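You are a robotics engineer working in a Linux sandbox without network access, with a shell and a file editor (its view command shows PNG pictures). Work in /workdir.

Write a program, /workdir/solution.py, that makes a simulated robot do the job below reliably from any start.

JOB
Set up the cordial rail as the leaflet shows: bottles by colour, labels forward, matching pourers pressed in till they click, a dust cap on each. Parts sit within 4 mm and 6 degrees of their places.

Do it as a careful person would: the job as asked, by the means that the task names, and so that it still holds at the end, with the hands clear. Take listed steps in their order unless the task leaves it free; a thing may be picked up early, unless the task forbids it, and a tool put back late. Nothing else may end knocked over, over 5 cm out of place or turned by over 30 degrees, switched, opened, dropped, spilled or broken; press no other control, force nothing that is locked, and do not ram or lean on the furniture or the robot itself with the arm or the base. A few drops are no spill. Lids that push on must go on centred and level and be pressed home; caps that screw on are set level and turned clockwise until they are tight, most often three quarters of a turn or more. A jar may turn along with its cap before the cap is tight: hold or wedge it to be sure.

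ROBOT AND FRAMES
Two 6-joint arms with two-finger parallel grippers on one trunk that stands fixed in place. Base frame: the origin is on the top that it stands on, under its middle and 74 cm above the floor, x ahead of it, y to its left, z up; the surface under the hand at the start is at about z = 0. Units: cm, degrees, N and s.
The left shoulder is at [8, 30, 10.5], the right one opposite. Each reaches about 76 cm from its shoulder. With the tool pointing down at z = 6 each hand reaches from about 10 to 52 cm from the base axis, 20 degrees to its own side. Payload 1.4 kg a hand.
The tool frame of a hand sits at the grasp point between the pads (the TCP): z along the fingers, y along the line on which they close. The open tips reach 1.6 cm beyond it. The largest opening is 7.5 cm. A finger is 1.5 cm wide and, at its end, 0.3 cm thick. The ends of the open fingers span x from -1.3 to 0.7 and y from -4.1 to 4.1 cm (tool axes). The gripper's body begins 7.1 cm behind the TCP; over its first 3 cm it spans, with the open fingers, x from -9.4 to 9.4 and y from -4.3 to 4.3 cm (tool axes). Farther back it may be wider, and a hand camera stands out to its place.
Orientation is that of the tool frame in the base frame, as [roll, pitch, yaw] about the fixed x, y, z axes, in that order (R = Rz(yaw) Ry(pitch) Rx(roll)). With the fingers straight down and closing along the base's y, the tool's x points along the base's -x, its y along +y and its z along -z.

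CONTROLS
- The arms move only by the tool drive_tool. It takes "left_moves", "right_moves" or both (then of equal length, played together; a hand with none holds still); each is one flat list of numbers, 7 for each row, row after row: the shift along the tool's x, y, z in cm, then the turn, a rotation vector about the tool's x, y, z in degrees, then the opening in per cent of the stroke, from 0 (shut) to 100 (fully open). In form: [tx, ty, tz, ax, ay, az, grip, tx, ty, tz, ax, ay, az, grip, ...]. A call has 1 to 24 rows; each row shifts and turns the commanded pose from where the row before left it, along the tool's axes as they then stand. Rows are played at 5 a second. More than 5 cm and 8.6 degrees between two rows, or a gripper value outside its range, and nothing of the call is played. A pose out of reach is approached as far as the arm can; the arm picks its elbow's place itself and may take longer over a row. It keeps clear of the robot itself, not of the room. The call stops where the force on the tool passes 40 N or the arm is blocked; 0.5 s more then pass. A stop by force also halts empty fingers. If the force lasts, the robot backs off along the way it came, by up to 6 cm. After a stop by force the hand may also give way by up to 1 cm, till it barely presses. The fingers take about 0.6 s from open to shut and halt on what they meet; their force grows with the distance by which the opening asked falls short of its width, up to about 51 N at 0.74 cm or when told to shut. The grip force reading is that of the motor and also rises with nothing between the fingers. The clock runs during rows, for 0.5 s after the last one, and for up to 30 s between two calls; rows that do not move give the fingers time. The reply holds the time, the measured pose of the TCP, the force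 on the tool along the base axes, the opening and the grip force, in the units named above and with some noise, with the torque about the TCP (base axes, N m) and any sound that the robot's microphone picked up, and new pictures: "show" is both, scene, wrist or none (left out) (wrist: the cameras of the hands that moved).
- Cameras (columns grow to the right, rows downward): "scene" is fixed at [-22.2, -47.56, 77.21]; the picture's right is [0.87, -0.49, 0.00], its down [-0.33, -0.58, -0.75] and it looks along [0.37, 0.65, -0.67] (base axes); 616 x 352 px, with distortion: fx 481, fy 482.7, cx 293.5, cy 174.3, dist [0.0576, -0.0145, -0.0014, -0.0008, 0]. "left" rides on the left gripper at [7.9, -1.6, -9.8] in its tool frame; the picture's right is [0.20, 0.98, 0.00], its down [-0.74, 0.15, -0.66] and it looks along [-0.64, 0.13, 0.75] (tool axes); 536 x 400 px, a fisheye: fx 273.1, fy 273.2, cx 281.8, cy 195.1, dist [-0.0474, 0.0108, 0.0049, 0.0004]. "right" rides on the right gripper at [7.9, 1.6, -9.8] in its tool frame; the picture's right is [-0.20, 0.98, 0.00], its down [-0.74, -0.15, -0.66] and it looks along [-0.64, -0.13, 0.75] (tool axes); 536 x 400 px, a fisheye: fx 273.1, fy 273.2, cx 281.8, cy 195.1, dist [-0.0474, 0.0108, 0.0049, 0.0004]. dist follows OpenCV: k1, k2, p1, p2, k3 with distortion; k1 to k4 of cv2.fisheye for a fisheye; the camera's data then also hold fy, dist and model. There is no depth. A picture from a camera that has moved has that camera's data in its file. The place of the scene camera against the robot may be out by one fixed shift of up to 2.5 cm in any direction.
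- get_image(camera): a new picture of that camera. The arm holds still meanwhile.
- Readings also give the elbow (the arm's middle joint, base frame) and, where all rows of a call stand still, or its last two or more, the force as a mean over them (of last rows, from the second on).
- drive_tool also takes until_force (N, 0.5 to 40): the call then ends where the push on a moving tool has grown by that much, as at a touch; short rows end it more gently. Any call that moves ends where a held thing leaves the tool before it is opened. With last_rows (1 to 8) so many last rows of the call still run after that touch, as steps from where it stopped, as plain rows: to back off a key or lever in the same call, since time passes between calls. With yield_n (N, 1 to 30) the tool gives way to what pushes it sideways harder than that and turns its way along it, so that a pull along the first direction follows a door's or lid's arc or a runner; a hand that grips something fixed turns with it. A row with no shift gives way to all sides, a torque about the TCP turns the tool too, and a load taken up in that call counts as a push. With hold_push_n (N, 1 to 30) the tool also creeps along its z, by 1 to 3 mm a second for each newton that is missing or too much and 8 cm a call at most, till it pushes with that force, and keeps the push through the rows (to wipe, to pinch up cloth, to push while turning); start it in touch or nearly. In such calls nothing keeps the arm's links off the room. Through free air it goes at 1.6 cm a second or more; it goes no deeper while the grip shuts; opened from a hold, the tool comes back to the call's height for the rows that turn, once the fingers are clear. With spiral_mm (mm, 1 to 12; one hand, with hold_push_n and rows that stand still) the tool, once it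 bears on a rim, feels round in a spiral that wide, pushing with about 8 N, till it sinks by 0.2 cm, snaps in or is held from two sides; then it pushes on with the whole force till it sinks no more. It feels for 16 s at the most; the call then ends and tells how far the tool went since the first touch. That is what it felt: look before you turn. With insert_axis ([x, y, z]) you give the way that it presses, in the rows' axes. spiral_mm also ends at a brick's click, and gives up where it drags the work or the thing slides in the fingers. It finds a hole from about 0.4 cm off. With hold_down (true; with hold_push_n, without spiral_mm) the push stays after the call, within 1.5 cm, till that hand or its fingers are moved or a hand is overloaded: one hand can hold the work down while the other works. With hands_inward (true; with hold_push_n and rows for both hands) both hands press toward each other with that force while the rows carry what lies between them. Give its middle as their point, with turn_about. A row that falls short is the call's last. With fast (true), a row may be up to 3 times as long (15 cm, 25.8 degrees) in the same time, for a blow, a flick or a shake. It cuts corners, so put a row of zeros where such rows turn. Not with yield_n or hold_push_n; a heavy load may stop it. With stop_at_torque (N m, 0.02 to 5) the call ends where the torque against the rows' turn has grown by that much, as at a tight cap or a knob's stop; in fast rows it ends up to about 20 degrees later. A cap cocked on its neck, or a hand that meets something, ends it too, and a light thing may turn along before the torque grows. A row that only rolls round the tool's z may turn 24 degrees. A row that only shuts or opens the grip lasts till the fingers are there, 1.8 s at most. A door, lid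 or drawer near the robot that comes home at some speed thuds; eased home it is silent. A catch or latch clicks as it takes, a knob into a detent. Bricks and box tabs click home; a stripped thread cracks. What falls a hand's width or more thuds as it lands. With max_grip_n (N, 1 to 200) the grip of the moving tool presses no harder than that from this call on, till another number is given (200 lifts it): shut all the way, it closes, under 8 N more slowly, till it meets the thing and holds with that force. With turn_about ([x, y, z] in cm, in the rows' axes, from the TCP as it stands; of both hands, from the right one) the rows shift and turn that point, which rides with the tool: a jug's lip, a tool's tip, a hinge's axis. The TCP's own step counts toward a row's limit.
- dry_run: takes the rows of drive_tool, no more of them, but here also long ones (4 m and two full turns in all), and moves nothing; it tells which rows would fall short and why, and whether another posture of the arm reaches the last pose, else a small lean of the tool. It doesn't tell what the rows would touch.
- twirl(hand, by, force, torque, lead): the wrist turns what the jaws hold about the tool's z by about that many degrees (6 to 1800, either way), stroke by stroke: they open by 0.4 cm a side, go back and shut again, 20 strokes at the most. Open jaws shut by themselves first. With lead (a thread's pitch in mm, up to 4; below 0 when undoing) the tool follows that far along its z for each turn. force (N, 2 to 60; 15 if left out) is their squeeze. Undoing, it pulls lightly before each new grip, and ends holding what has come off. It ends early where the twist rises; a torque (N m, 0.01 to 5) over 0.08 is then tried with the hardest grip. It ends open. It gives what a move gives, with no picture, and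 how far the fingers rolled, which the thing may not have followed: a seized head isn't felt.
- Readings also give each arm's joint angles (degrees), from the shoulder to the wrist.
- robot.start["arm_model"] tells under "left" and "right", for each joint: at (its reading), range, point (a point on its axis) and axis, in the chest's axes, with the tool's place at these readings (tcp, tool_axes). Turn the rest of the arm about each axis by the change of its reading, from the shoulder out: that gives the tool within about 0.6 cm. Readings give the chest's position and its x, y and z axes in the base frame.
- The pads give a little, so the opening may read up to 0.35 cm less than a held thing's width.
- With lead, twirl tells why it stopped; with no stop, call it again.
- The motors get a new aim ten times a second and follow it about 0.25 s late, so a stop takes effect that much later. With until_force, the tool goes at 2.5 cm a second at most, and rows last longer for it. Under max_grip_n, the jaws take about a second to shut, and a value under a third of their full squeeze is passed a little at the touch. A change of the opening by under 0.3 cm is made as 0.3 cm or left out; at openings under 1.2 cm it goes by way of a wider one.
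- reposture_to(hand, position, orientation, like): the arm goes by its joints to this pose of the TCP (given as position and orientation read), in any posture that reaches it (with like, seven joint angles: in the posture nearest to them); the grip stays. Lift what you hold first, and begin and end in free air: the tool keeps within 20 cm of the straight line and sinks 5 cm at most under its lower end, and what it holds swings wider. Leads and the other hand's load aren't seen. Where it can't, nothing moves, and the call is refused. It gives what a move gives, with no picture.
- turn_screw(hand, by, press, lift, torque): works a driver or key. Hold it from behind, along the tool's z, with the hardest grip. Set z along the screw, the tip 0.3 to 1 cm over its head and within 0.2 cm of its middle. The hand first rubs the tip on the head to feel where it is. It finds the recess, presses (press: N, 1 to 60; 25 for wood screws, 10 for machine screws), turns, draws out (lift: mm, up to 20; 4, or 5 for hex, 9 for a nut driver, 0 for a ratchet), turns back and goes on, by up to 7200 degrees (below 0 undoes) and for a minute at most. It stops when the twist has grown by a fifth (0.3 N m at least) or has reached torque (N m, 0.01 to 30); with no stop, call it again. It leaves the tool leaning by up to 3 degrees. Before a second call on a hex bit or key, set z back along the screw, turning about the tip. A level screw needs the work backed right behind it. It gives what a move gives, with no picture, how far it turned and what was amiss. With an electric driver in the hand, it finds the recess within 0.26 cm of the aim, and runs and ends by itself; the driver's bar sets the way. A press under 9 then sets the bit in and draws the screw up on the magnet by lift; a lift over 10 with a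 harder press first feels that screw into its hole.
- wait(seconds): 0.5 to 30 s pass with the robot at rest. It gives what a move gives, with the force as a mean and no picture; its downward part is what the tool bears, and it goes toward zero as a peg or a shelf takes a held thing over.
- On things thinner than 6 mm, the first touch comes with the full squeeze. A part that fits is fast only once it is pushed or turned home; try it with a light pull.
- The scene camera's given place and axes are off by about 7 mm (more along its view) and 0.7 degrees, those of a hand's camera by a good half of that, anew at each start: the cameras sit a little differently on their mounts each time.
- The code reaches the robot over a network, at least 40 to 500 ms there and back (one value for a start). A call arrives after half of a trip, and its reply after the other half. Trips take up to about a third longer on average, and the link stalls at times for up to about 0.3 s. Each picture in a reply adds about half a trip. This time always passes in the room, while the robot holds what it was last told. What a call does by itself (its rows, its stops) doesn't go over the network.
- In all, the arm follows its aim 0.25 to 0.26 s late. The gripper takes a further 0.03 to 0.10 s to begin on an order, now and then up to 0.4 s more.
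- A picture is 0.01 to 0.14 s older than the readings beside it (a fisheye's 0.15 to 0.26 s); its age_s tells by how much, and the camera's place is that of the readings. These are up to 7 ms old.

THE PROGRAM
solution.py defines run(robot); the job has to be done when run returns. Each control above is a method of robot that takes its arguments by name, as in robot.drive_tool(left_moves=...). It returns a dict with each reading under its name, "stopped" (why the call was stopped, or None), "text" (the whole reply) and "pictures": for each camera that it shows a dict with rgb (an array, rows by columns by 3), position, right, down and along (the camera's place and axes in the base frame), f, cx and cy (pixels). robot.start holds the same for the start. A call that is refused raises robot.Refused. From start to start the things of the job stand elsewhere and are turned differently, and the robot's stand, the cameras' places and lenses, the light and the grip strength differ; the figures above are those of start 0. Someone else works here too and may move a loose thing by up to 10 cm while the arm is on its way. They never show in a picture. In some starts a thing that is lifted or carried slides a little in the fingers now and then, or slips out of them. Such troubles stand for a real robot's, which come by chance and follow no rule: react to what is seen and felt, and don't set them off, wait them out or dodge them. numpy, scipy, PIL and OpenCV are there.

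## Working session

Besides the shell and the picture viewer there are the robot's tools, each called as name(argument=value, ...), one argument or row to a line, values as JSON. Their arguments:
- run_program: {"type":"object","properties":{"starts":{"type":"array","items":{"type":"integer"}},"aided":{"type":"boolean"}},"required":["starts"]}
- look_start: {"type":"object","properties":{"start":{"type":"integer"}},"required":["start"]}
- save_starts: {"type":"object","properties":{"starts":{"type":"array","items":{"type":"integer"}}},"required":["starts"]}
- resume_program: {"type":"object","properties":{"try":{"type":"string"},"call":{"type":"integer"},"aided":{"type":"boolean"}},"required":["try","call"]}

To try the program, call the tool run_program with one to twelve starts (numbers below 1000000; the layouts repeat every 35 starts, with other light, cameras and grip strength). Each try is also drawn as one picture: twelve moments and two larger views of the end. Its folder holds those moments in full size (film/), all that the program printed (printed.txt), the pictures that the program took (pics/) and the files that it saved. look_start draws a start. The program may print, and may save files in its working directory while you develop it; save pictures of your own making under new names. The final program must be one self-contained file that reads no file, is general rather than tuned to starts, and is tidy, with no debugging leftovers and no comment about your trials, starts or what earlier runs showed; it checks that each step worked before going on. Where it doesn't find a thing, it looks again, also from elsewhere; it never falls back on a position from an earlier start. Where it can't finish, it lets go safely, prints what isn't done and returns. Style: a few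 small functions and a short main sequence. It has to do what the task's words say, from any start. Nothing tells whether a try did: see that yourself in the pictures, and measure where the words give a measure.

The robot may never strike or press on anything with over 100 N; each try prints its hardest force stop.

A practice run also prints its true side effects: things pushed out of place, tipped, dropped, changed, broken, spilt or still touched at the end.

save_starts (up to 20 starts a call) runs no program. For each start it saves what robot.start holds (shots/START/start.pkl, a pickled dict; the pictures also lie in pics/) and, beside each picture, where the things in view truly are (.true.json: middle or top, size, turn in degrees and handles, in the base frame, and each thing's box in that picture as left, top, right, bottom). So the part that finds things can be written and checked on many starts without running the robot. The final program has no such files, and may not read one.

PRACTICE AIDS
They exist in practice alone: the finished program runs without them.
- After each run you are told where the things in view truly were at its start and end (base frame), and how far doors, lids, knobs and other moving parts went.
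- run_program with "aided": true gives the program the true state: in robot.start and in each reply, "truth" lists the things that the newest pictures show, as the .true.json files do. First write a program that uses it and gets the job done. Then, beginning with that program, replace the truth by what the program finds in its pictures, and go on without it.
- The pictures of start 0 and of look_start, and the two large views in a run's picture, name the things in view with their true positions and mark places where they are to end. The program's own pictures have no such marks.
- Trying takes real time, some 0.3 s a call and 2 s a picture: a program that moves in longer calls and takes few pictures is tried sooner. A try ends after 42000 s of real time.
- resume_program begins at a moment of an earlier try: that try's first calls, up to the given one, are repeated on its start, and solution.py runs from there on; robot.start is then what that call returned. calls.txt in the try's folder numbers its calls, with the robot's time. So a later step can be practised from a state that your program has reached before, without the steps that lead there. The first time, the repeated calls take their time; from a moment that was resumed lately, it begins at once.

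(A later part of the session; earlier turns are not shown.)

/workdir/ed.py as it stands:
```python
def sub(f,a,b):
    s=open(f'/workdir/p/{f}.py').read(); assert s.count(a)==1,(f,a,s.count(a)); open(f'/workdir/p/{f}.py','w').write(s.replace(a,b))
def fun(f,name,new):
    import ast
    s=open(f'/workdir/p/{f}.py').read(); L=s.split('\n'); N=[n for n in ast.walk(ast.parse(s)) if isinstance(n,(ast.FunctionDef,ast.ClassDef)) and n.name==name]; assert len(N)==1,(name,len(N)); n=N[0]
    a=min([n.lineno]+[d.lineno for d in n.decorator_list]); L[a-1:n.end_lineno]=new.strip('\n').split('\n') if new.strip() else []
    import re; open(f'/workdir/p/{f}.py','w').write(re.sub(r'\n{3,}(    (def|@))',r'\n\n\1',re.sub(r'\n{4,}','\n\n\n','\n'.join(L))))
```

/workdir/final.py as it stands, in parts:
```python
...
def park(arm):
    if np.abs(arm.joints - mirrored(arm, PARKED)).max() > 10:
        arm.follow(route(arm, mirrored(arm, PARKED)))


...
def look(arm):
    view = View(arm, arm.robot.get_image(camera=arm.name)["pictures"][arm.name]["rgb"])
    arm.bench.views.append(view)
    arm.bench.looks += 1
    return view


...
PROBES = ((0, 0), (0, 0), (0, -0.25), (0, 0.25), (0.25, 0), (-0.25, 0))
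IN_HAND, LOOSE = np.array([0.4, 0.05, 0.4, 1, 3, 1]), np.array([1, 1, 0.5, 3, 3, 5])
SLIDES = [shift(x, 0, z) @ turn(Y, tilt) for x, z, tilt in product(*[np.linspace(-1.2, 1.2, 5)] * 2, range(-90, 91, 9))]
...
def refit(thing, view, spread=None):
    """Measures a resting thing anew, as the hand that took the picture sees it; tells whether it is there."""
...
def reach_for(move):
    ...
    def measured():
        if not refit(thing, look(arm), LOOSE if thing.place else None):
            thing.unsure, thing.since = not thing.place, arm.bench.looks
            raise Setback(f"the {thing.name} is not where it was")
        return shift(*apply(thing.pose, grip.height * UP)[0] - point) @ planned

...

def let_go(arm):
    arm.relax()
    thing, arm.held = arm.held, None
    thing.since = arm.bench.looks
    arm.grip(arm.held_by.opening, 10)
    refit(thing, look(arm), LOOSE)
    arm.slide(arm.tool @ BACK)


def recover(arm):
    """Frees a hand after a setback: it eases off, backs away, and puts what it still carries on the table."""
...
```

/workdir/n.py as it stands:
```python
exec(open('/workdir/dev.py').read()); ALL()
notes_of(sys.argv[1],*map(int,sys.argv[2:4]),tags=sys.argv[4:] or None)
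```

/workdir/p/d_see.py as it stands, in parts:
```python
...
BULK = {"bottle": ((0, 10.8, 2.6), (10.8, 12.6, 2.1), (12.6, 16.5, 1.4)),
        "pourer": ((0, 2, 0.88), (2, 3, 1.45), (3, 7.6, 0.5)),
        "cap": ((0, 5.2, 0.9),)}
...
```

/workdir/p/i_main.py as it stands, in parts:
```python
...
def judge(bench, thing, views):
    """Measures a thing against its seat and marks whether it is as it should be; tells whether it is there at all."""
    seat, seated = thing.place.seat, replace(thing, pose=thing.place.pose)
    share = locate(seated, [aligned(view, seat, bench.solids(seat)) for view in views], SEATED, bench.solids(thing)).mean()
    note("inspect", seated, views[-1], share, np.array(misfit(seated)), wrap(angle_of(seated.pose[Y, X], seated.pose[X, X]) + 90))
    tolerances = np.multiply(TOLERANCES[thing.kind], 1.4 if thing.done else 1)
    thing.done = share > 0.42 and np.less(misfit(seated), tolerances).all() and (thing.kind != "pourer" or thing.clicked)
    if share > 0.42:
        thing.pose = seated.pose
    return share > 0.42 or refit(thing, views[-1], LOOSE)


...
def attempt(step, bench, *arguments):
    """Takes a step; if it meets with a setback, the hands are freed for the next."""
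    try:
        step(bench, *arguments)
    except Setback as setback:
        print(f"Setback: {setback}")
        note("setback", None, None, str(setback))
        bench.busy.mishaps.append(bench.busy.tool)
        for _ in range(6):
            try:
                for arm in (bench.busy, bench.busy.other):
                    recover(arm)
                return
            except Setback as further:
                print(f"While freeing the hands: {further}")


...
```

```bash
cd /workdir && export OMP_NUM_THREADS=1 && python3 - <<'E'
from ed import *
sub('h_handle','IN_HAND, LOOSE = np.array([0.4, 0.05, 0.4, 1, 3, 1]), np.array([1, 1, 0.5, 3, 3, 5])','''IN_HAND = (0.4, 0.05, 0.4, 1, 3, 1)
LOOSE = {kind: (1, 1, 0.5, tilt, tilt, 5) for kind, tilt in zip(BULK, (0.8, 2.5, 3))}''')
sub('h_handle','LOOSE if thing.place else None','LOOSE[thing.kind] if thing.place else None')
sub('h_handle','refit(thing, look(arm), LOOSE)','refit(thing, look(arm), LOOSE[thing.kind])')
sub('i_main','refit(thing, views[-1], LOOSE)','refit(thing, views[-1], LOOSE[thing.kind])')
sub('h_handle','''def let_go(arm):
''','''def let_go(arm):
    park(arm.other)
''')
sub('i_main','''        for _ in range(6):
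            try:
                for arm in (bench.busy, bench.busy.other):
                    recover(arm)''','''        for arms in [*permutations((bench.busy, bench.busy.other))] * 3:
            try:
                for arm in arms:
                    recover(arm)''')
E
python3 n.py 036_start208 0 9999 examine setback move gripped | grep -i "yellow pourer\|setback" | cut -c1-150 | head -50
```

```text
184 setback  the purple bottle cannot be looked at
239 setback  the purple bottle cannot be looked at
335 setback  the left hand is held up
829 setback  the purple pourer cannot be set down as it is held
868 setback  the purple pourer cannot be set down as it is held
914 setback  the purple pourer cannot be set down as it is held
1074 setback  the green pourer is no longer where it was
1378 examine yellow pourer v310 1 | true [24.4, -49.1, 1.5] t90 y-180 err [-0.23 -0.03  0.01] tilt 84.8
1382 examine yellow pourer v311 1 | true [24.4, -49.1, 1.5] t90 y-180 err [-0.2  -0.09 -0.04] tilt 86.4
1382 move yellow pourer 13.94 right h2.5/s0/a0.0/b0 -60 False
1394 gripped yellow pourer 2.77
1423 examine yellow pourer v319 1 | true [29.1, 14.3, 1.5] t90 y131 err [-0.36  0.01 -0.2 ] tilt 87.1
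1427 examine yellow pourer v320 1 | true [29.1, 14.3, 1.5] t90 y131 err [-0.31 -0.07 -0.04] tilt 87.1
1427 move yellow pourer 5.51 left h4.3/s0/a0.0/b0 50 True
1447 gripped yellow pourer 0.87
1450 setback  stopped in row 24 (left hand): the held thing left the tool; the commanded pose is now the measured one
1458 examine yellow pourer v327 0 | true [52.1, 37.8, 0.7] t96 y172 err [-15.45 -18.81   2.06] tilt 62.4
1462 examine yellow pourer v328 0 | true [52.1, 37.8, 0.7] t96 y172 err [-15.45 -18.81   2.06] tilt 62.4
1465 examine yellow pourer v329 0 | true [52.1, 37.8, 0.7] t96 y172 err [-15.45 -18.81   2.06] tilt 62.4
1533 setback  the yellow pourer had to be searched for
1539 examine yellow pourer v360 1 | true [52.1, 37.8, 0.7] t96 y172 err [ -48.82 -107.35    0.8 ] tilt 90.7
1542 examine yellow pourer v361 1 | true [52.1, 37.8, 0.7] t96 y172 err [ -48.3  -106.69    0.69] tilt 86.5
1542 move yellow pourer 14.18 right h4.3/s0/a0.0/b0 90 False
1559 gripped yellow pourer 0.00
1559 setback  the yellow pourer is not between the fingers
1568 examine yellow pourer v364 0 | true [52.1, 37.8, 0.7] t96 y172 err [ -48.48 -106.74    0.33] tilt 89.6
1572 examine yellow pourer v365 1 | true [52.1, 37.8, 0.7] t96 y172 err [ -53.87 -108.47    0.63] tilt 90.4
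1576 examine yellow pourer v366 1 | true [52.1, 37.8, 0.7] t96 y172 err [-45.39 -94.54   1.55] tilt 90.6
1579 examine yellow pourer v367 1 | true [52.1, 37.8, 0.7] t96 y172 err [-48.9  -96.76   1.34] tilt 86.1
1579 move yellow pourer 14.80 right h4.3/s0/a0.0/b0 90 False
1594 gripped yellow pourer 0.00
1594 setback  the yellow pourer is not between the fingers
1604 examine yellow pourer v371 1 | true [52.1, 37.8, 0.7] t96 y172 err [-47.06 -96.35   0.31] tilt 86.3
1608 examine yellow pourer v372 1 | true [52.1, 37.8, 0.7] t96 y172 err [-50.06 -96.1    1.4 ] tilt 88.8
1611 examine yellow pourer v373 0 | true [52.1, 37.8, 0.7] t96 y172 err [-50.06 -96.1    1.4 ] tilt 88.8
1614 examine yellow pourer v374 0 | true [52.1, 37.8, 0.7] t96 y172 err [-50.06 -96.1    1.4 ] tilt 88.8
1617 examine yellow pourer v375 1 | true [52.1, 37.8, 0.7] t96 y172 err [ -50.15 -109.52    0.73] tilt 93.0
1617 move yellow pourer 14.87 right h4.3/s0/a0.0/b0 100 False
1641 gripped yellow pourer 0.00
1641 setback  the yellow pourer is not between the fingers
1652 examine yellow pourer v381 0 | true [52.1, 37.8, 0.7] t96 y172 err [ -50.65 -109.25   -0.53] tilt 102.7
1657 examine yellow pourer v382 1 | true [52.1, 37.8, 0.7] t96 y172 err [ -48.54 -106.06    0.66] tilt 91.8
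1660 examine yellow pourer v383 1 | true [52.1, 37.8, 0.7] t96 y172 err [ -51.79 -109.22    0.79] tilt 91.9
1664 examine yellow pourer v384 1 | true [52.1, 37.8, 0.7] t96 y172 err [ -51.9  -109.72    0.64] tilt 86.8
1664 move yellow pourer 17.63 right h4.3/s0/a0.0/b0 90 False
1674 setback  the yellow pourer is not where it was
1680 examine yellow pourer v389 1 | true [52.1, 37.8, 0.7] t96 y172 err [ -51.41 -109.53    0.65] tilt 82.7
1684 examine yellow pourer v390 0 | true [52.1, 37.8, 0.7] t96 y172 err [ -51.41 -109.53    0.65] tilt 82.7
1687 examine yellow pourer v391 1 | true [52.1, 37.8, 0.7] t96 y172 err [ -51.01 -109.51    0.83] tilt 76.4
1690 examine yellow pourer v392 1 | true [52.1, 37.8, 0.7] t96 y172 err [ -48.59 -106.37    0.71] tilt 92.4
```

```bash
cd /workdir && wc -l p/*.py && cat p/a_geom.py p/b_arm.py p/c_view.py
```

```text
   202 p/a_geom.py
   185 p/b_arm.py
   149 p/c_view.py
   249 p/d_see.py
   189 p/e_find.py
   206 p/f_move.py
   212 p/g_choose.py
   226 p/h_handle.py
   252 p/i_main.py
    12 p/x_caps.py
    21 p/x_dry.py
    21 p/x_fric.py
    10 p/x_run.py
     6 p/x_survey.py
    60 p/x_tap.py
  2000 total
"""Sets up the cordial rail: bottles by colour, labels forward, pourers pressed in, a dust cap on each.

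Units are cm, degrees and N. Poses are 4 x 4 matrices; most functions also take stacks of them.
"""
from collections import deque
from contextlib import suppress
from copy import copy
from dataclasses import dataclass, field, replace
from functools import lru_cache, partial
from itertools import combinations, permutations, product

import cv2
import numpy as np
from numpy.linalg import inv, norm
from scipy import sparse
from scipy.optimize import least_squares
from scipy.sparse.csgraph import dijkstra
from scipy.spatial.distance import cdist
from scipy.spatial.transform import Rotation

X, Y, Z = 0, 1, 2
UP = np.array([0.0, 0.0, 1.0])


class Setback(Exception):
    """A step did not work out; it may be tried again."""


# ---------------------------------------------------------------- geometry

def shift(x=0.0, y=0.0, z=0.0):
    offset = np.stack(np.broadcast_arrays(x, y, z), -1)
    pose = np.tile(np.eye(4), offset.shape[:-1] + (1, 1))
    pose[..., :3, 3] = offset
    return pose


def turn(axis, angle):
    pose = np.tile(np.eye(4), np.shape(angle) + (1, 1))
    j, k = (axis + 1) % 3, (axis + 2) % 3
    pose[..., j, j] = pose[..., k, k] = np.cos(np.radians(angle))
    pose[..., k, j] = np.sin(np.radians(angle))
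    pose[..., j, k] = -pose[..., k, j]
    return pose


def nudge(step):
    """The pose that a shift and a rotation vector lead to."""
    pose = shift(*np.moveaxis(step[..., :3], -1, 0))
    pose[..., :3, :3] = Rotation.from_rotvec(step[..., 3:], degrees=True).as_matrix()
    return pose


def twist(pose):
    """Shift and rotation vector of a pose: the inverse of nudge."""
    return np.concatenate([pose[..., :3, 3], Rotation.from_matrix(pose[..., :3, :3]).as_rotvec(degrees=True)], -1)


def apply(pose, points):
    return np.atleast_2d(points) @ np.swapaxes(pose[..., :3, :3], -1, -2) + pose[..., None, :3, 3]


def unit(vectors):
    return vectors / (norm(vectors, axis=-1, keepdims=True) + 1e-12)


def angle_of(y, x):
    return np.degrees(np.arctan2(y, x))


def wrap(angle):
    return (angle + 180) % 360 - 180


def level(pose):
    return shift(*pose[:3, 3]) @ turn(Z, angle_of(pose[Y, X], pose[X, X]))


def grid(*axes):
    """All combinations of the given values, one flat array for each axis."""
    return [values.ravel() for values in np.meshgrid(*axes, indexing="ij")]


@dataclass
class Solid:
    """A box about its pose whose sides are grown by a radius: with no width and depth, a cylinder."""
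    pose: np.ndarray
    half: tuple
    radius: float = 0.0

    def distance(self, points):
        out = np.abs((points - self.pose[:3, 3]) @ self.pose[:3, :3]) - self.half
        side = np.hypot(np.maximum(out[..., 0], 0), np.maximum(out[..., 1], 0)) - self.radius
        return np.where((side > 0) & (out[..., 2] > 0), np.hypot(side, out[..., 2]), np.maximum(side, out[..., 2]))

    def hides(self, points, eye):
        """Whether it stands between points and an eye."""
        start, way = (points - self.pose[:3, 3]) @ self.pose[:3, :3], (eye - points) @ self.pose[:3, :3] + 1e-9
        half = (self.half + np.array([1, 1, 0]) * self.radius) * np.sign(way)
        enter, leave = ((-half - start) / way).max(-1).clip(0.01), ((half - start) / way).min(-1).clip(None, 1)
        nearest = np.clip(-(start * way)[..., :2].sum(-1) / (way * way)[..., :2].sum(-1), enter, leave)
        return (enter < leave) & (norm((start + nearest[..., None] * way)[..., :2], axis=-1) < self.radius + norm(self.half[:2]))


def pointing(origin, direction):
    x, y, z = np.moveaxis(direction, -1, 0)
    return shift(*np.moveaxis(origin, -1, 0)) @ turn(Z, angle_of(y, x)) @ turn(Y, angle_of(np.hypot(x, y), z))


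def rod(start, end, radius):
    span = np.subtract(end, start)
    return Solid(pointing(start + span / 2, span), (0, 0, norm(span) / 2), radius)


# ---------------------------------------------------------------- kinematics

BASES = {"left": np.array([6.0, 30.0, 10.5]), "right": np.array([6.0, -30.0, 10.5])}
SHOULDER, UPPER, FORE, WRIST, HAND, CRANK, BEND = 2.0, 26.4, 25.22, 7.4, 16.6, 4.4, 13.76
LOWEST = np.array([-144.0, -86.0, 22.0, -86.0, -80.0, -117.0])
HIGHEST = np.array([144.0, 116.0, 172.0, 86.0, 80.0, 117.0])
JOINT_AXES = (Z, Y, Y, Y, X, Z)
LINK_WEIGHTS = ((1, (0, 0, UPPER / 2), 12.8), (2, (0, 0, FORE / 2), 8.8), (3, (0, 0, WRIST), 4.9), (5, (0.3, 0, 7), 8.8))


def links(base, joints):
    """The frames of the six joints and, last, that of the tool."""
    q = np.moveaxis(joints, -1, 0)
    steps = (shift(*base), shift(SHOULDER), shift(z=UPPER), shift(z=FORE), shift(z=WRIST), np.eye(4))
    frames = [np.eye(4)]
    for step, axis, angle in zip(steps, JOINT_AXES, (q[0], q[1], q[2] - BEND, q[3] + BEND, q[4], q[5])):
        frames.append(frames[-1] @ step @ turn(axis, angle))
    return frames[1:] + [frames[-1] @ shift(CRANK, 0, HAND)]


def joints_for(base, tool):
    """Joint angles that put the tool at a pose; NaN where it is too far."""
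    x, y, z = np.moveaxis(apply(tool, (-CRANK, 0, -HAND))[..., 0, :] - base, -1, 0)
    swing = angle_of(y, x)
    hand = turn(Z, -swing) @ tool
    dip = (np.arctan2(hand[..., 0, 2], hand[..., 2, 2]) + 1) % (2 * np.pi) - 1
    out, up = np.hypot(x, y) - SHOULDER - WRIST * np.sin(dip), z - WRIST * np.cos(dip)
    cosine = (out ** 2 + up ** 2 - UPPER ** 2 - FORE ** 2) / (2 * UPPER * FORE)
    elbow = np.arccos(np.where(np.abs(cosine) < 1, cosine, np.nan))
    lean = np.arctan2(out, up) - np.arctan2(FORE * np.sin(elbow), UPPER + FORE * cosine)
    return np.stack([swing, np.degrees(lean), np.degrees(elbow) + BEND, np.degrees(dip - lean - elbow) - BEND,
                     -np.degrees(np.arcsin(np.clip(hand[..., 1, 2], -1, 1))),
                     angle_of(hand[..., 1, 0], hand[..., 1, 1])], -1)


def torques(frames, point, force):
    """Joint torques (N m) from a force at a point."""
    return np.stack([(np.cross(point - frame[..., :3, 3], force) * frame[..., :3, axis]).sum(-1)
                     for frame, axis in zip(frames, JOINT_AXES)], -1) / 100


def sag(joints, load=0.0):
    """How far the links hang beyond their motors, through play and flex, with a weight in the hand."""
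    frames = links(np.zeros(3), joints)
    torque = sum(torques(frames, apply(frames[link], middle)[..., 0, :], -weight * UP) * (np.arange(6) <= link)
                 for link, middle, weight in LINK_WEIGHTS + ((6, (0, 0, 0), load),))
    play = np.tanh(torque / (1, 0.5, 0.5, 0.1, 0.1, 0.1)) * (0, 0.21, 0.2, 0.27, 0.19, 0.19)
    return play + torque * (0, 0.04, 0.04, 0.17, 0.17, 0.17)


def body_balls(name, gap):
    """Balls (x, y, z, radius) that fill the upper arm, the forearm, the wrist and the hand, by their frame's index."""
    fingers = [(x, side * (gap / 2 + radius), z, radius) for side in (-1, 1)
               for z, back, front, radius, count in ((1.45, -0.7, 0.45, 0.15, 2), (0.7, -1.25, 0.55, 0.2, 3),
                                                     (-0.2, -1.9, 0.6, 0.28, 3), (-1.4, -2.9, 0.7, 0.45, 3),
                                                     (-2.8, -4.1, 0.75, 0.8, 3), (-4.5, -6.1, 0.9, 1.3, 3),
                                                     (-6.3, -9.0, 1.1, 1.5, 4))
               for x in np.linspace(back + radius, front - radius, count)]
    plate = [(x, y, -8.7, 2.2) for x in (-7.9, -4.2, -0.5) for y in (-2.9, 0, 2.9)]
    side = np.sign(MOUNTS[name][Y, 3])
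    camera = [(8.7, 1.75 * side, -10.7, 2.4), (5, side, -11.2, 1.9), (1.5, 0, -11.2, 1.9)]
    return {1: np.array([(0, 0, z, 4.2) for z in np.linspace(19, UPPER, 3)]),
            2: np.array([(-4.5 * (1 - z / FORE), 0, z, 4.3) for z in np.linspace(2, FORE, 6)]),
            3: np.array([(-6.6, 0, WRIST, 4.3), (-5, 0, 4, 3.5)]),
            6: np.array(fingers + plate + camera + [(-CRANK, 0, z, 3.8) for z in (-12, -15.5, -19)])}


# ---------------------------------------------------------------- cameras

MOUNTS = {"left": shift(7.87, -1.45, -9.75) @ turn(Z, 78.35) @ turn(X, -41.07),
          "right": shift(7.99, 1.62, -9.74) @ turn(Z, 101.75) @ turn(X, -41.07)}


def project(lens, points):
    """Pixels of points that are given in the frame of a hand's fisheye camera."""
    off_axis = np.hypot(points[..., 0], points[..., 1]) + 1e-9
    angle = np.arctan2(off_axis, points[..., 2])
    scale = angle * np.polyval([*lens["dist"][::-1], 1], angle ** 2) / off_axis
    return points[..., :2] * scale[..., None] * (lens["f"], lens["fy"]) + (lens["cx"], lens["cy"])


def sight_lines(lens, pixels):
    """Unit vectors through pixels, in the camera's frame."""
    flat = (np.asarray(pixels, float) - (lens["cx"], lens["cy"])) / (lens["f"], lens["fy"])
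    bent = angle = norm(flat, axis=-1, keepdims=True) + 1e-9
    for _ in range(6):
        angle = bent / np.polyval([*lens["dist"][::-1], 1], angle ** 2)
    return np.concatenate([flat / bent * np.sin(angle), np.cos(angle)], -1)


# ---------------------------------------------------------------- driving an arm

FRICTION = np.array([0.45, 0.85, 1.05, 1.0, 0.75, 0.7])
STIFFNESS = np.radians([80, 80, 80, 10, 10, 10])
LEVERS = np.array([0.7, 0.7, 0.6, 0.42, 0.3, 0.15])
STROKE = 7.5
RANDOM = np.random.default_rng(0)


def refined(path, step):
    """A path of postures with more of them in between, about so many cm apart."""
    return np.vstack([np.linspace(a, b, int(norm((b - a) * LEVERS) / step) + 2) for a, b in zip(path, path[1:])])


def paced(path, pace):
    """One posture for each row along a path, easing in and out."""
    path = refined(path, 1.0)
    tools = links(np.zeros(3), path)[-1]
    covered = np.r_[0, np.cumsum(norm(twist(inv(tools[:-1]) @ tools[1:]) * (1, 1, 1, 0.5, 0.5, 0.5), axis=1) + 1e-6)]
    rows = np.arange(1, covered[-1] / pace + 5)
    marks = np.cumsum(np.minimum(rows, rows[::-1]).clip(0, 4))
    return np.transpose([np.interp(marks / marks[-1] * covered[-1], covered, angles) for angles in path.T])


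def spring(motors, load):
    """How far the soft motors have to be aimed beyond their place to bear a load, or to press with a negative one."""
    frames = links(np.zeros(3), motors)
    return torques(frames, frames[-1][..., :3, 3], load * UP) / STIFFNESS


class Arm:
    """One arm. Its motors are what the robot reads; its joints are where the links really stand."""

    def __init__(self, robot, name, bench):
        self.robot, self.name, self.bench, self.lens = robot, name, bench, robot.start["pictures"][name]
        self.heading, self.friction, self.opening, self.load = np.zeros(6), FRICTION, STROKE, 0.0
        self.handled = self.held = self.held_by = self.in_hand = self.tip_pixels = self.table_colour = None
        self.mishaps = []
        self.set_errors(np.zeros(15))
        self.read(robot.start)
        self.first_bent, self.first_position = self.bent, robot.start[name + "_position"]
        self.aim, self.command = self.motors, self.reading

    def set_errors(self, errors):
        """Takes on six joint offsets, the shift and turn of the camera on its mount, and the shift of the base."""
        self.errors, self.offsets = errors, errors[:6]
        self.mount, self.base = MOUNTS[self.name] @ nudge(errors[6:12]), BASES[self.name] + errors[12:]

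    def read(self, reply):
        roll, pitch, yaw = reply[self.name + "_orientation"]
        self.reading = shift(*reply[self.name + "_position"]) @ turn(Z, yaw) @ turn(Y, pitch) @ turn(X, roll)
        self.motors, self.gap = joints_for(BASES[self.name], self.reading), reply[self.name + "_finger_gap"]
        self.posture = reply[self.name + "_joint angles"]
        if self.handled:
            self.handled.clicked |= any(sound in str(reply.get("heard")) for sound in ("click", "snap"))
        if self.held:
            self.held.pose = self.tool @ self.in_hand

    @property
    def other(self):
        return self.bench.arms[self is self.bench.arms[0]]

    @property
    def bent(self):
        return self.motors + sag(self.motors, self.load) - self.heading * (0.16, 0, 0, 0, 0, 0)

    @property
    def joints(self):
        return self.bent + self.offsets

    @property
    def tool(self):
        return links(self.base, self.joints)[-1]

    def leeway(self, joints):
        """How far postures are from the end of a joint's range, or from bringing the wrist over the base."""
        wrist = UPPER * np.sin(np.radians(joints[..., 1])) + FORE * np.sin(np.radians(joints[..., 1:3].sum(-1) - BEND))
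        wrist = SHOULDER + wrist + WRIST * np.sin(np.radians(joints[..., 1:4].sum(-1)))
        ranges = np.minimum(joints - self.offsets - LOWEST, HIGHEST - joints + self.offsets).min(-1)
        return np.nan_to_num(np.minimum(ranges, 3 * (wrist - 4)), nan=-99)

    def solve(self, tools):
        joints = joints_for(self.base, tools)
        if np.min(self.leeway(joints)) < -2:
            raise Setback("a pose is out of reach")
        return joints

    def play(self, aims, **options):
        """Sends motor angles as steps of the tool. A stop ends a press; a row that falls short leaves it on."""
        rows, before, self.bench.busy = [], self.command, self
        for tool in links(BASES[self.name], np.array(aims))[-1]:
            whole = twist(inv(self.command) @ tool)
            for left in range(int(max(norm(whole[:3]) / 4.8, norm(whole[3:]) / 8.4)) + 1, 0, -1):
                step = np.round(twist(inv(self.command) @ tool) / left, 2)
                self.command = self.command @ nudge(step)
                rows += [*step.tolist(), round(100 * self.opening / STROKE, 1)]
        for first in range(0, len(rows), 7 * 24):
            try:
                reply = self.robot.drive_tool(**{self.name + "_moves": rows[first:first + 7 * 24]}, **options)
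            except self.robot.Refused as refusal:
                raise Setback(str(refusal)) from refusal
            self.read(reply)
            if reply["stopped"] or "out of reach" in reply["text"]:
                if reply["stopped"] or self.load >= 0:
                    self.aim, before, self.load = self.motors, self.reading, max(self.load, 0)
                self.command = before
                raise Setback(reply["stopped"] or f"the {self.name} arm fell short")
        self.aim = aims[-1]

    def follow(self, path, pace=3.5):
        """Moves through postures, leading each motor by its friction, which it learns on the way."""
        goals = paced(np.vstack([self.joints, path]), pace) - self.offsets
        reached, run, aims = self.motors, np.zeros(6), []
        for goal in goals - sag(goals, self.load):
            moving = np.abs(goal - reached) > np.where(np.sign(goal - reached) == self.heading, 0, 0.2)
            heading = np.where(moving, np.sign(goal - reached), self.heading)
            run = run * (heading == self.heading) + moving * np.abs(goal - reached)
            reached, self.heading = np.where(moving, goal, reached), heading
            aims.append(reached + heading * self.friction + spring(reached, self.load))
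        self.play(aims + aims[-1:])
        felt = np.clip(self.lead * self.heading, 0.4 * FRICTION, 1.6 * FRICTION)
        self.friction = np.where(run > 1.5, 0.65 * self.friction + 0.35 * felt, self.friction)

    @property
    def lead(self):
        return self.aim - self.motors - spring(self.motors, self.load)

    def line_to(self, tool, step):
        whole = twist(inv(self.tool) @ tool)
        count = int(norm(whole * (1, 1, 1, 0.1, 0.1, 0.1)) / step) + 1
        return self.tool @ nudge(np.outer(np.arange(1, count + 1) / count, whole))

    def slide(self, tool):
        self.follow(self.solve(self.line_to(tool, 0.5)), pace=1.0)
        self.expect(tool)

    def expect(self, tool):
        note("lag", None, None, norm((self.tool - tool)[:3, 3]))
        if norm((self.tool - tool)[:3, 3]) > 1.3 + 0.6 * abs(self.load):
            raise Setback(f"the {self.name} hand is held up")

    def correct(self, tool):
        """One step toward a pose nearby; no motor leads by much more than its friction, so a touch stays light."""
        step = self.solve(tool) - self.joints
        moving = np.abs(step) * LEVERS > np.where(np.sign(step) == self.heading, 0.01, 0.06)
        lead = np.clip(self.lead * np.sign(step), 0.75 * self.friction, 2 * self.friction) * np.sign(step)
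        self.heading = np.where(moving, np.sign(step), self.heading)
        self.play(self.aim + np.outer((0.6, 1, 1), moving * (step + lead - self.lead)))

    def creep(self, tool, step, tolerance):
        """Goes to a pose nearby in small steps, correcting each by the readings."""
        for pose in self.line_to(tool, step)[:-1]:
            self.correct(pose)
            self.expect(pose)
        for _ in range(7):
            if norm(np.r_[(self.tool - tool)[:3, 3] * (1, 1, 0.5), 0.08 * twist(inv(tool) @ self.tool)[3:]]) > tolerance:
                self.correct(tool)

    def bear(self, load, joints):
        """Eases over to aiming at a posture with a load in the hand, or pressing down there with a negative one."""
        rows, self.load = int(abs(load - self.load) / 1.5) + 3, load
        aim = joints - self.offsets - sag(self.motors, load) + self.heading * self.friction + spring(self.motors, load)
        self.play(np.linspace(self.aim, aim, rows)[1:])

    def relax(self):
        """Eases off until the motors neither push nor pull."""
        for _ in range(1 + (self.load < 0)):
            rest = self.motors + sag(self.motors, self.load) - sag(self.motors)
            rows, self.load = int(abs(self.load) / 2.5) + 3, 0.0
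            self.play(np.linspace(self.aim, rest, rows)[1:])

    def grip(self, opening, force=200):
        self.opening = min(opening, STROKE)
        self.play([self.aim] * 4, max_grip_n=force)

    def take_command(self):
        """Makes sure of the commanded pose, which rows only move by steps that the robot may cut short."""
        command = links(BASES[self.name], self.aim)[-1]
        angles = Rotation.from_matrix(command[:3, :3]).as_euler("xyz", degrees=True)
        with suppress(self.robot.Refused):
            self.read(self.robot.reposture_to(hand=self.name, position=command[:3, 3].tolist(),
                                              orientation=angles.tolist(), like=self.posture))
            self.command = command


# ---------------------------------------------------------------- pictures and self-calibration

FINGERTIPS = np.array([(0.48, -3.96, 1.6), (0.48, 3.96, 1.6)])
FINGER = np.array([(0.4, 0, 1.6), (0.4, 0.25, 1.6), (-0.55, 0, 1.6), (-2.9, 0, -1.5), (-9, 0.3, -6.6),
                   (0.9, 0.3, -7), (0.8, 2.5, -4.7), (0.9, 2.6, -7)])
SPREADS = np.array([0.35, 0.35, 0.35, 3, 2, 2] + [0.4] * 3 + [0.3] * 3 + [3] * 3)
PLAY = np.array([0.18, 0.15, 0.08, 0.12, 0.18, 0.2])


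def sample(image, pixels):
    """Values of an image at pixels; zero outside it."""
    flat = np.nan_to_num(pixels, nan=-9).reshape(-1, 2).astype(np.float32)
    rows = np.pad(flat, ((0, 256 - len(flat) % 256), (0, 0))).reshape(-1, 256, 2)
    values = cv2.remap(image, rows, None, cv2.INTER_LINEAR).reshape(-1, *image.shape[2:])
    return values[:len(flat)].reshape(pixels.shape[:-1] + image.shape[2:]).astype(np.float32)


def hand_pixels(lens, hand, gap):
    """Marks the pixels that a hand covers, given its pose in the camera's frame."""
    mask = np.zeros(lens["rgb"].shape[:2], np.uint8)
    parts = [(FINGER + (0, gap / 2, 0)) * (1, side, 1) for side in (-1, 1)]
    for corners in parts + [np.array(list(product((-9.4, 0.5), (-5, 5), (-6.3, -14))))]:
        points = np.vstack([np.linspace(a, b, 5) for a, b in combinations(corners, 2)])
        cv2.fillConvexPoly(mask, cv2.convexHull(project(lens, apply(hand, points)).round().astype(np.int32)), 1)
    return cv2.dilate(mask, np.ones((7, 7), np.uint8))


def open_pixels(arm, gap):
    """Marks the pixels of a hand's camera that neither the hand nor the rim of the lens covers."""
    own = hand_pixels(arm.lens, inv(arm.mount), gap)
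    return cv2.circle(0 * own, (round(arm.lens["cx"]), round(arm.lens["cy"])), round(1.02 * arm.lens["f"]), 1, -1) & ~own


class View:
    """A picture of a hand's camera and the posture that it was taken in."""

    def __init__(self, arm, rgb):
        self.arm, self.rgb, self.bent, self.gap = arm, rgb, arm.bent, arm.gap
        self.number, self.features, self.exact = arm.bench.looks, None, False
        self.place(np.zeros(6))

    def place(self, play):
        self.play = play
        self.tool = links(self.arm.base, self.bent + self.arm.offsets + play)[-1]
        self.pose = self.tool @ self.arm.mount
        self.eye = self.pose[:3, 3]
        self.open = open_pixels(self.arm, self.gap)

    def pixels(self, points):
        return project(self.arm.lens, (points - self.eye) @ self.pose[:3, :3])

    def sees(self, points, solids=(), pixels=None):
        seen = sample(self.open, self.pixels(points) if pixels is None else pixels) > 0
        for solid in solids:
            seen &= ~solid.hides(points, self.eye)
        return seen


def find_fingertips(views):
    """The pixels of the two open fingertips: the ends of what stays dark in all pictures of one hand."""
    warmth = np.sort([view.rgb @ np.float32([1.2, 0, -0.5]) for view in views], 0)[-5:].mean(0)
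    fine = cv2.resize(warmth[110:260, 150:410].clip(0, 255).astype(np.uint8), None, fx=4, fy=4, interpolation=cv2.INTER_CUBIC)
    tips = []
    for left in (0, 520):
        half = fine[:, left:left + 520]
        _, dark = cv2.threshold(half, 0, 1, cv2.THRESH_BINARY_INV | cv2.THRESH_OTSU)
        _, labels, stats, _ = cv2.connectedComponentsWithStats(dark)
        rows, columns = np.nonzero(labels == 1 + stats[1:, cv2.CC_STAT_AREA].argmax())
        end = rows < rows.min() + 6
        tips.append((150 + (left + columns[end].mean() - 1.5) / 4, 110 + (rows[end].mean() - 5) / 4))
    return np.array(tips)


def features(view):
    if view.features is None:
        sift = cv2.SIFT_create(contrastThreshold=0.02, enable_precise_upscale=True)
        spots, marks = sift.detectAndCompute(cv2.cvtColor(view.rgb, cv2.COLOR_RGB2GRAY), cv2.erode(view.open, np.ones((9, 9))))
        marks = np.zeros((0, 128), np.float32) if marks is None else unit(np.sqrt(marks))
        view.features = sight_lines(view.arm.lens, np.reshape([spot.pt for spot in spots], (-1, 2))), marks
    return view.features


def matches(views):
    """Rows of two pictures' numbers and the sight lines on which they see the same spot."""
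    rows = []
    for i, j in combinations(range(len(views)), 2):
        (lines_i, marks_i), (lines_j, marks_j) = features(views[i]), features(views[j])
        if min(len(marks_i), len(marks_j)) < 10:
            continue
        unlike = 1 - marks_i @ marks_j.T
        partner, nearest = unlike.argmin(1), np.partition(unlike, 1, 1)
        sure = (nearest[:, 0] < 0.5 * nearest[:, 1]) & (unlike.argmin(0)[partner] == np.arange(len(partner)))
        pairs = np.c_[lines_i, lines_j[partner]][sure & (norm(lines_i - lines_j[partner], axis=1) > 0.01)]
        if len(pairs) >= 10:
            rows.append(np.c_[np.tile((i, j), (len(pairs), 1)), pairs][::len(pairs) // 60 + 1])
    return np.vstack(rows)


def slopes(function, values):
    """The value of a function and its derivatives by the last axis of its argument."""
    value = function(values)
    return value, np.stack([(function(values + step) - value) / 1e-4 for step in np.eye(values.shape[-1]) * 1e-4], -1)


def camera_poses(views, errors):
    """Where the cameras stood, given joint offsets, mount errors and a base shift for each picture."""
    bases = np.array([BASES[view.arm.name] for view in views]) + errors[:, 12:]
    tools = links(bases.T, np.array([view.bent for view in views]) + errors[:, :6])[-1]
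    return tools @ np.array([MOUNTS[view.arm.name] for view in views]) @ nudge(errors[:, 6:12])


def sight_misses(views, pairs, errors):
    """By how many pixels matching sight lines miss each other; errors are given for each picture as first and as second."""
    first, second = (camera_poses(views, part)[pairs[:, k].astype(int)] for k, part in enumerate(np.hsplit(errors, 2)))
    a, b = np.einsum("nij,nj->ni", first[:, :3, :3], pairs[:, 2:5]), np.einsum("nij,nj->ni", second[:, :3, :3], pairs[:, 5:])
    apart = first[:, :3, 3] - second[:, :3, 3]
    across_a, across_b = np.cross(apart, a), np.cross(apart, b)
    return views[0].arm.lens["f"] * (across_a * b).sum(1) / np.sqrt((across_a ** 2 + across_b ** 2).sum(1) + 1e-3)


def doubts(arm, errors):
    """How badly errors suit their usual sizes, the fingertips' pixels and the first readings, which are right."""
    tips = project(arm.lens, apply(inv(MOUNTS[arm.name] @ nudge(errors[6:12])), FINGERTIPS)) - arm.tip_pixels
    first = links(BASES[arm.name] + errors[12:], arm.first_bent + errors[:6])[-1][:3, 3] - arm.first_position
    return np.r_[errors / SPREADS, tips.ravel() / 0.8, first / 0.25]


def calibrate(arms, views, pairs=None):
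    """Fits the errors of the arms, and the play of their joints in each picture, so that matching sight lines meet."""
    pairs, owners = matches(views) if pairs is None else pairs, np.array([arms.index(view.arm) for view in views])
    count = len(arms) * len(SPREADS)
    spread = sparse.hstack([sparse.kron(np.eye(len(arms))[owners], np.eye(len(SPREADS))),
                            sparse.kron(np.eye(len(views)), np.eye(len(SPREADS), 6))]).tocsr()
    columns = (pairs[:, :2, None].astype(int) * len(SPREADS) + np.arange(len(SPREADS))).ravel()
    rows = np.repeat(np.arange(len(pairs)), 2 * len(SPREADS))
    values, play = np.r_[np.ravel([arm.errors for arm in arms]), np.zeros(6 * len(views))], np.tile(PLAY, len(views))
    for tolerance in (30, 15, 8, 5, 3, 2, 1.5, 1, 1, 1):
        miss, slope = slopes(lambda errors: sight_misses(views, pairs, errors), np.tile((spread @ values).reshape(len(views), -1), 2))
        slope = sparse.csr_matrix((slope.ravel(), (rows, columns)), (len(pairs), spread.shape[0])) @ spread
        doubt, steep = zip(*(slopes(partial(doubts, arm), arm.errors) for arm in arms), (values[count:] / play, np.diag(1 / play)))
        steep, weighed = sparse.block_diag(steep), slope.T.multiply((tolerance / (tolerance ** 2 + miss ** 2)) ** 2)
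        values -= np.linalg.solve((weighed @ slope + steep.T @ steep).toarray(), weighed @ miss + steep.T @ np.concatenate(doubt))
        for arm, errors in zip(arms, np.split(values[:count], len(arms))):
            arm.set_errors(errors.copy())
    for view, play in zip(views, values[count:].reshape(-1, 6)):
        view.place(play)
    return miss
```

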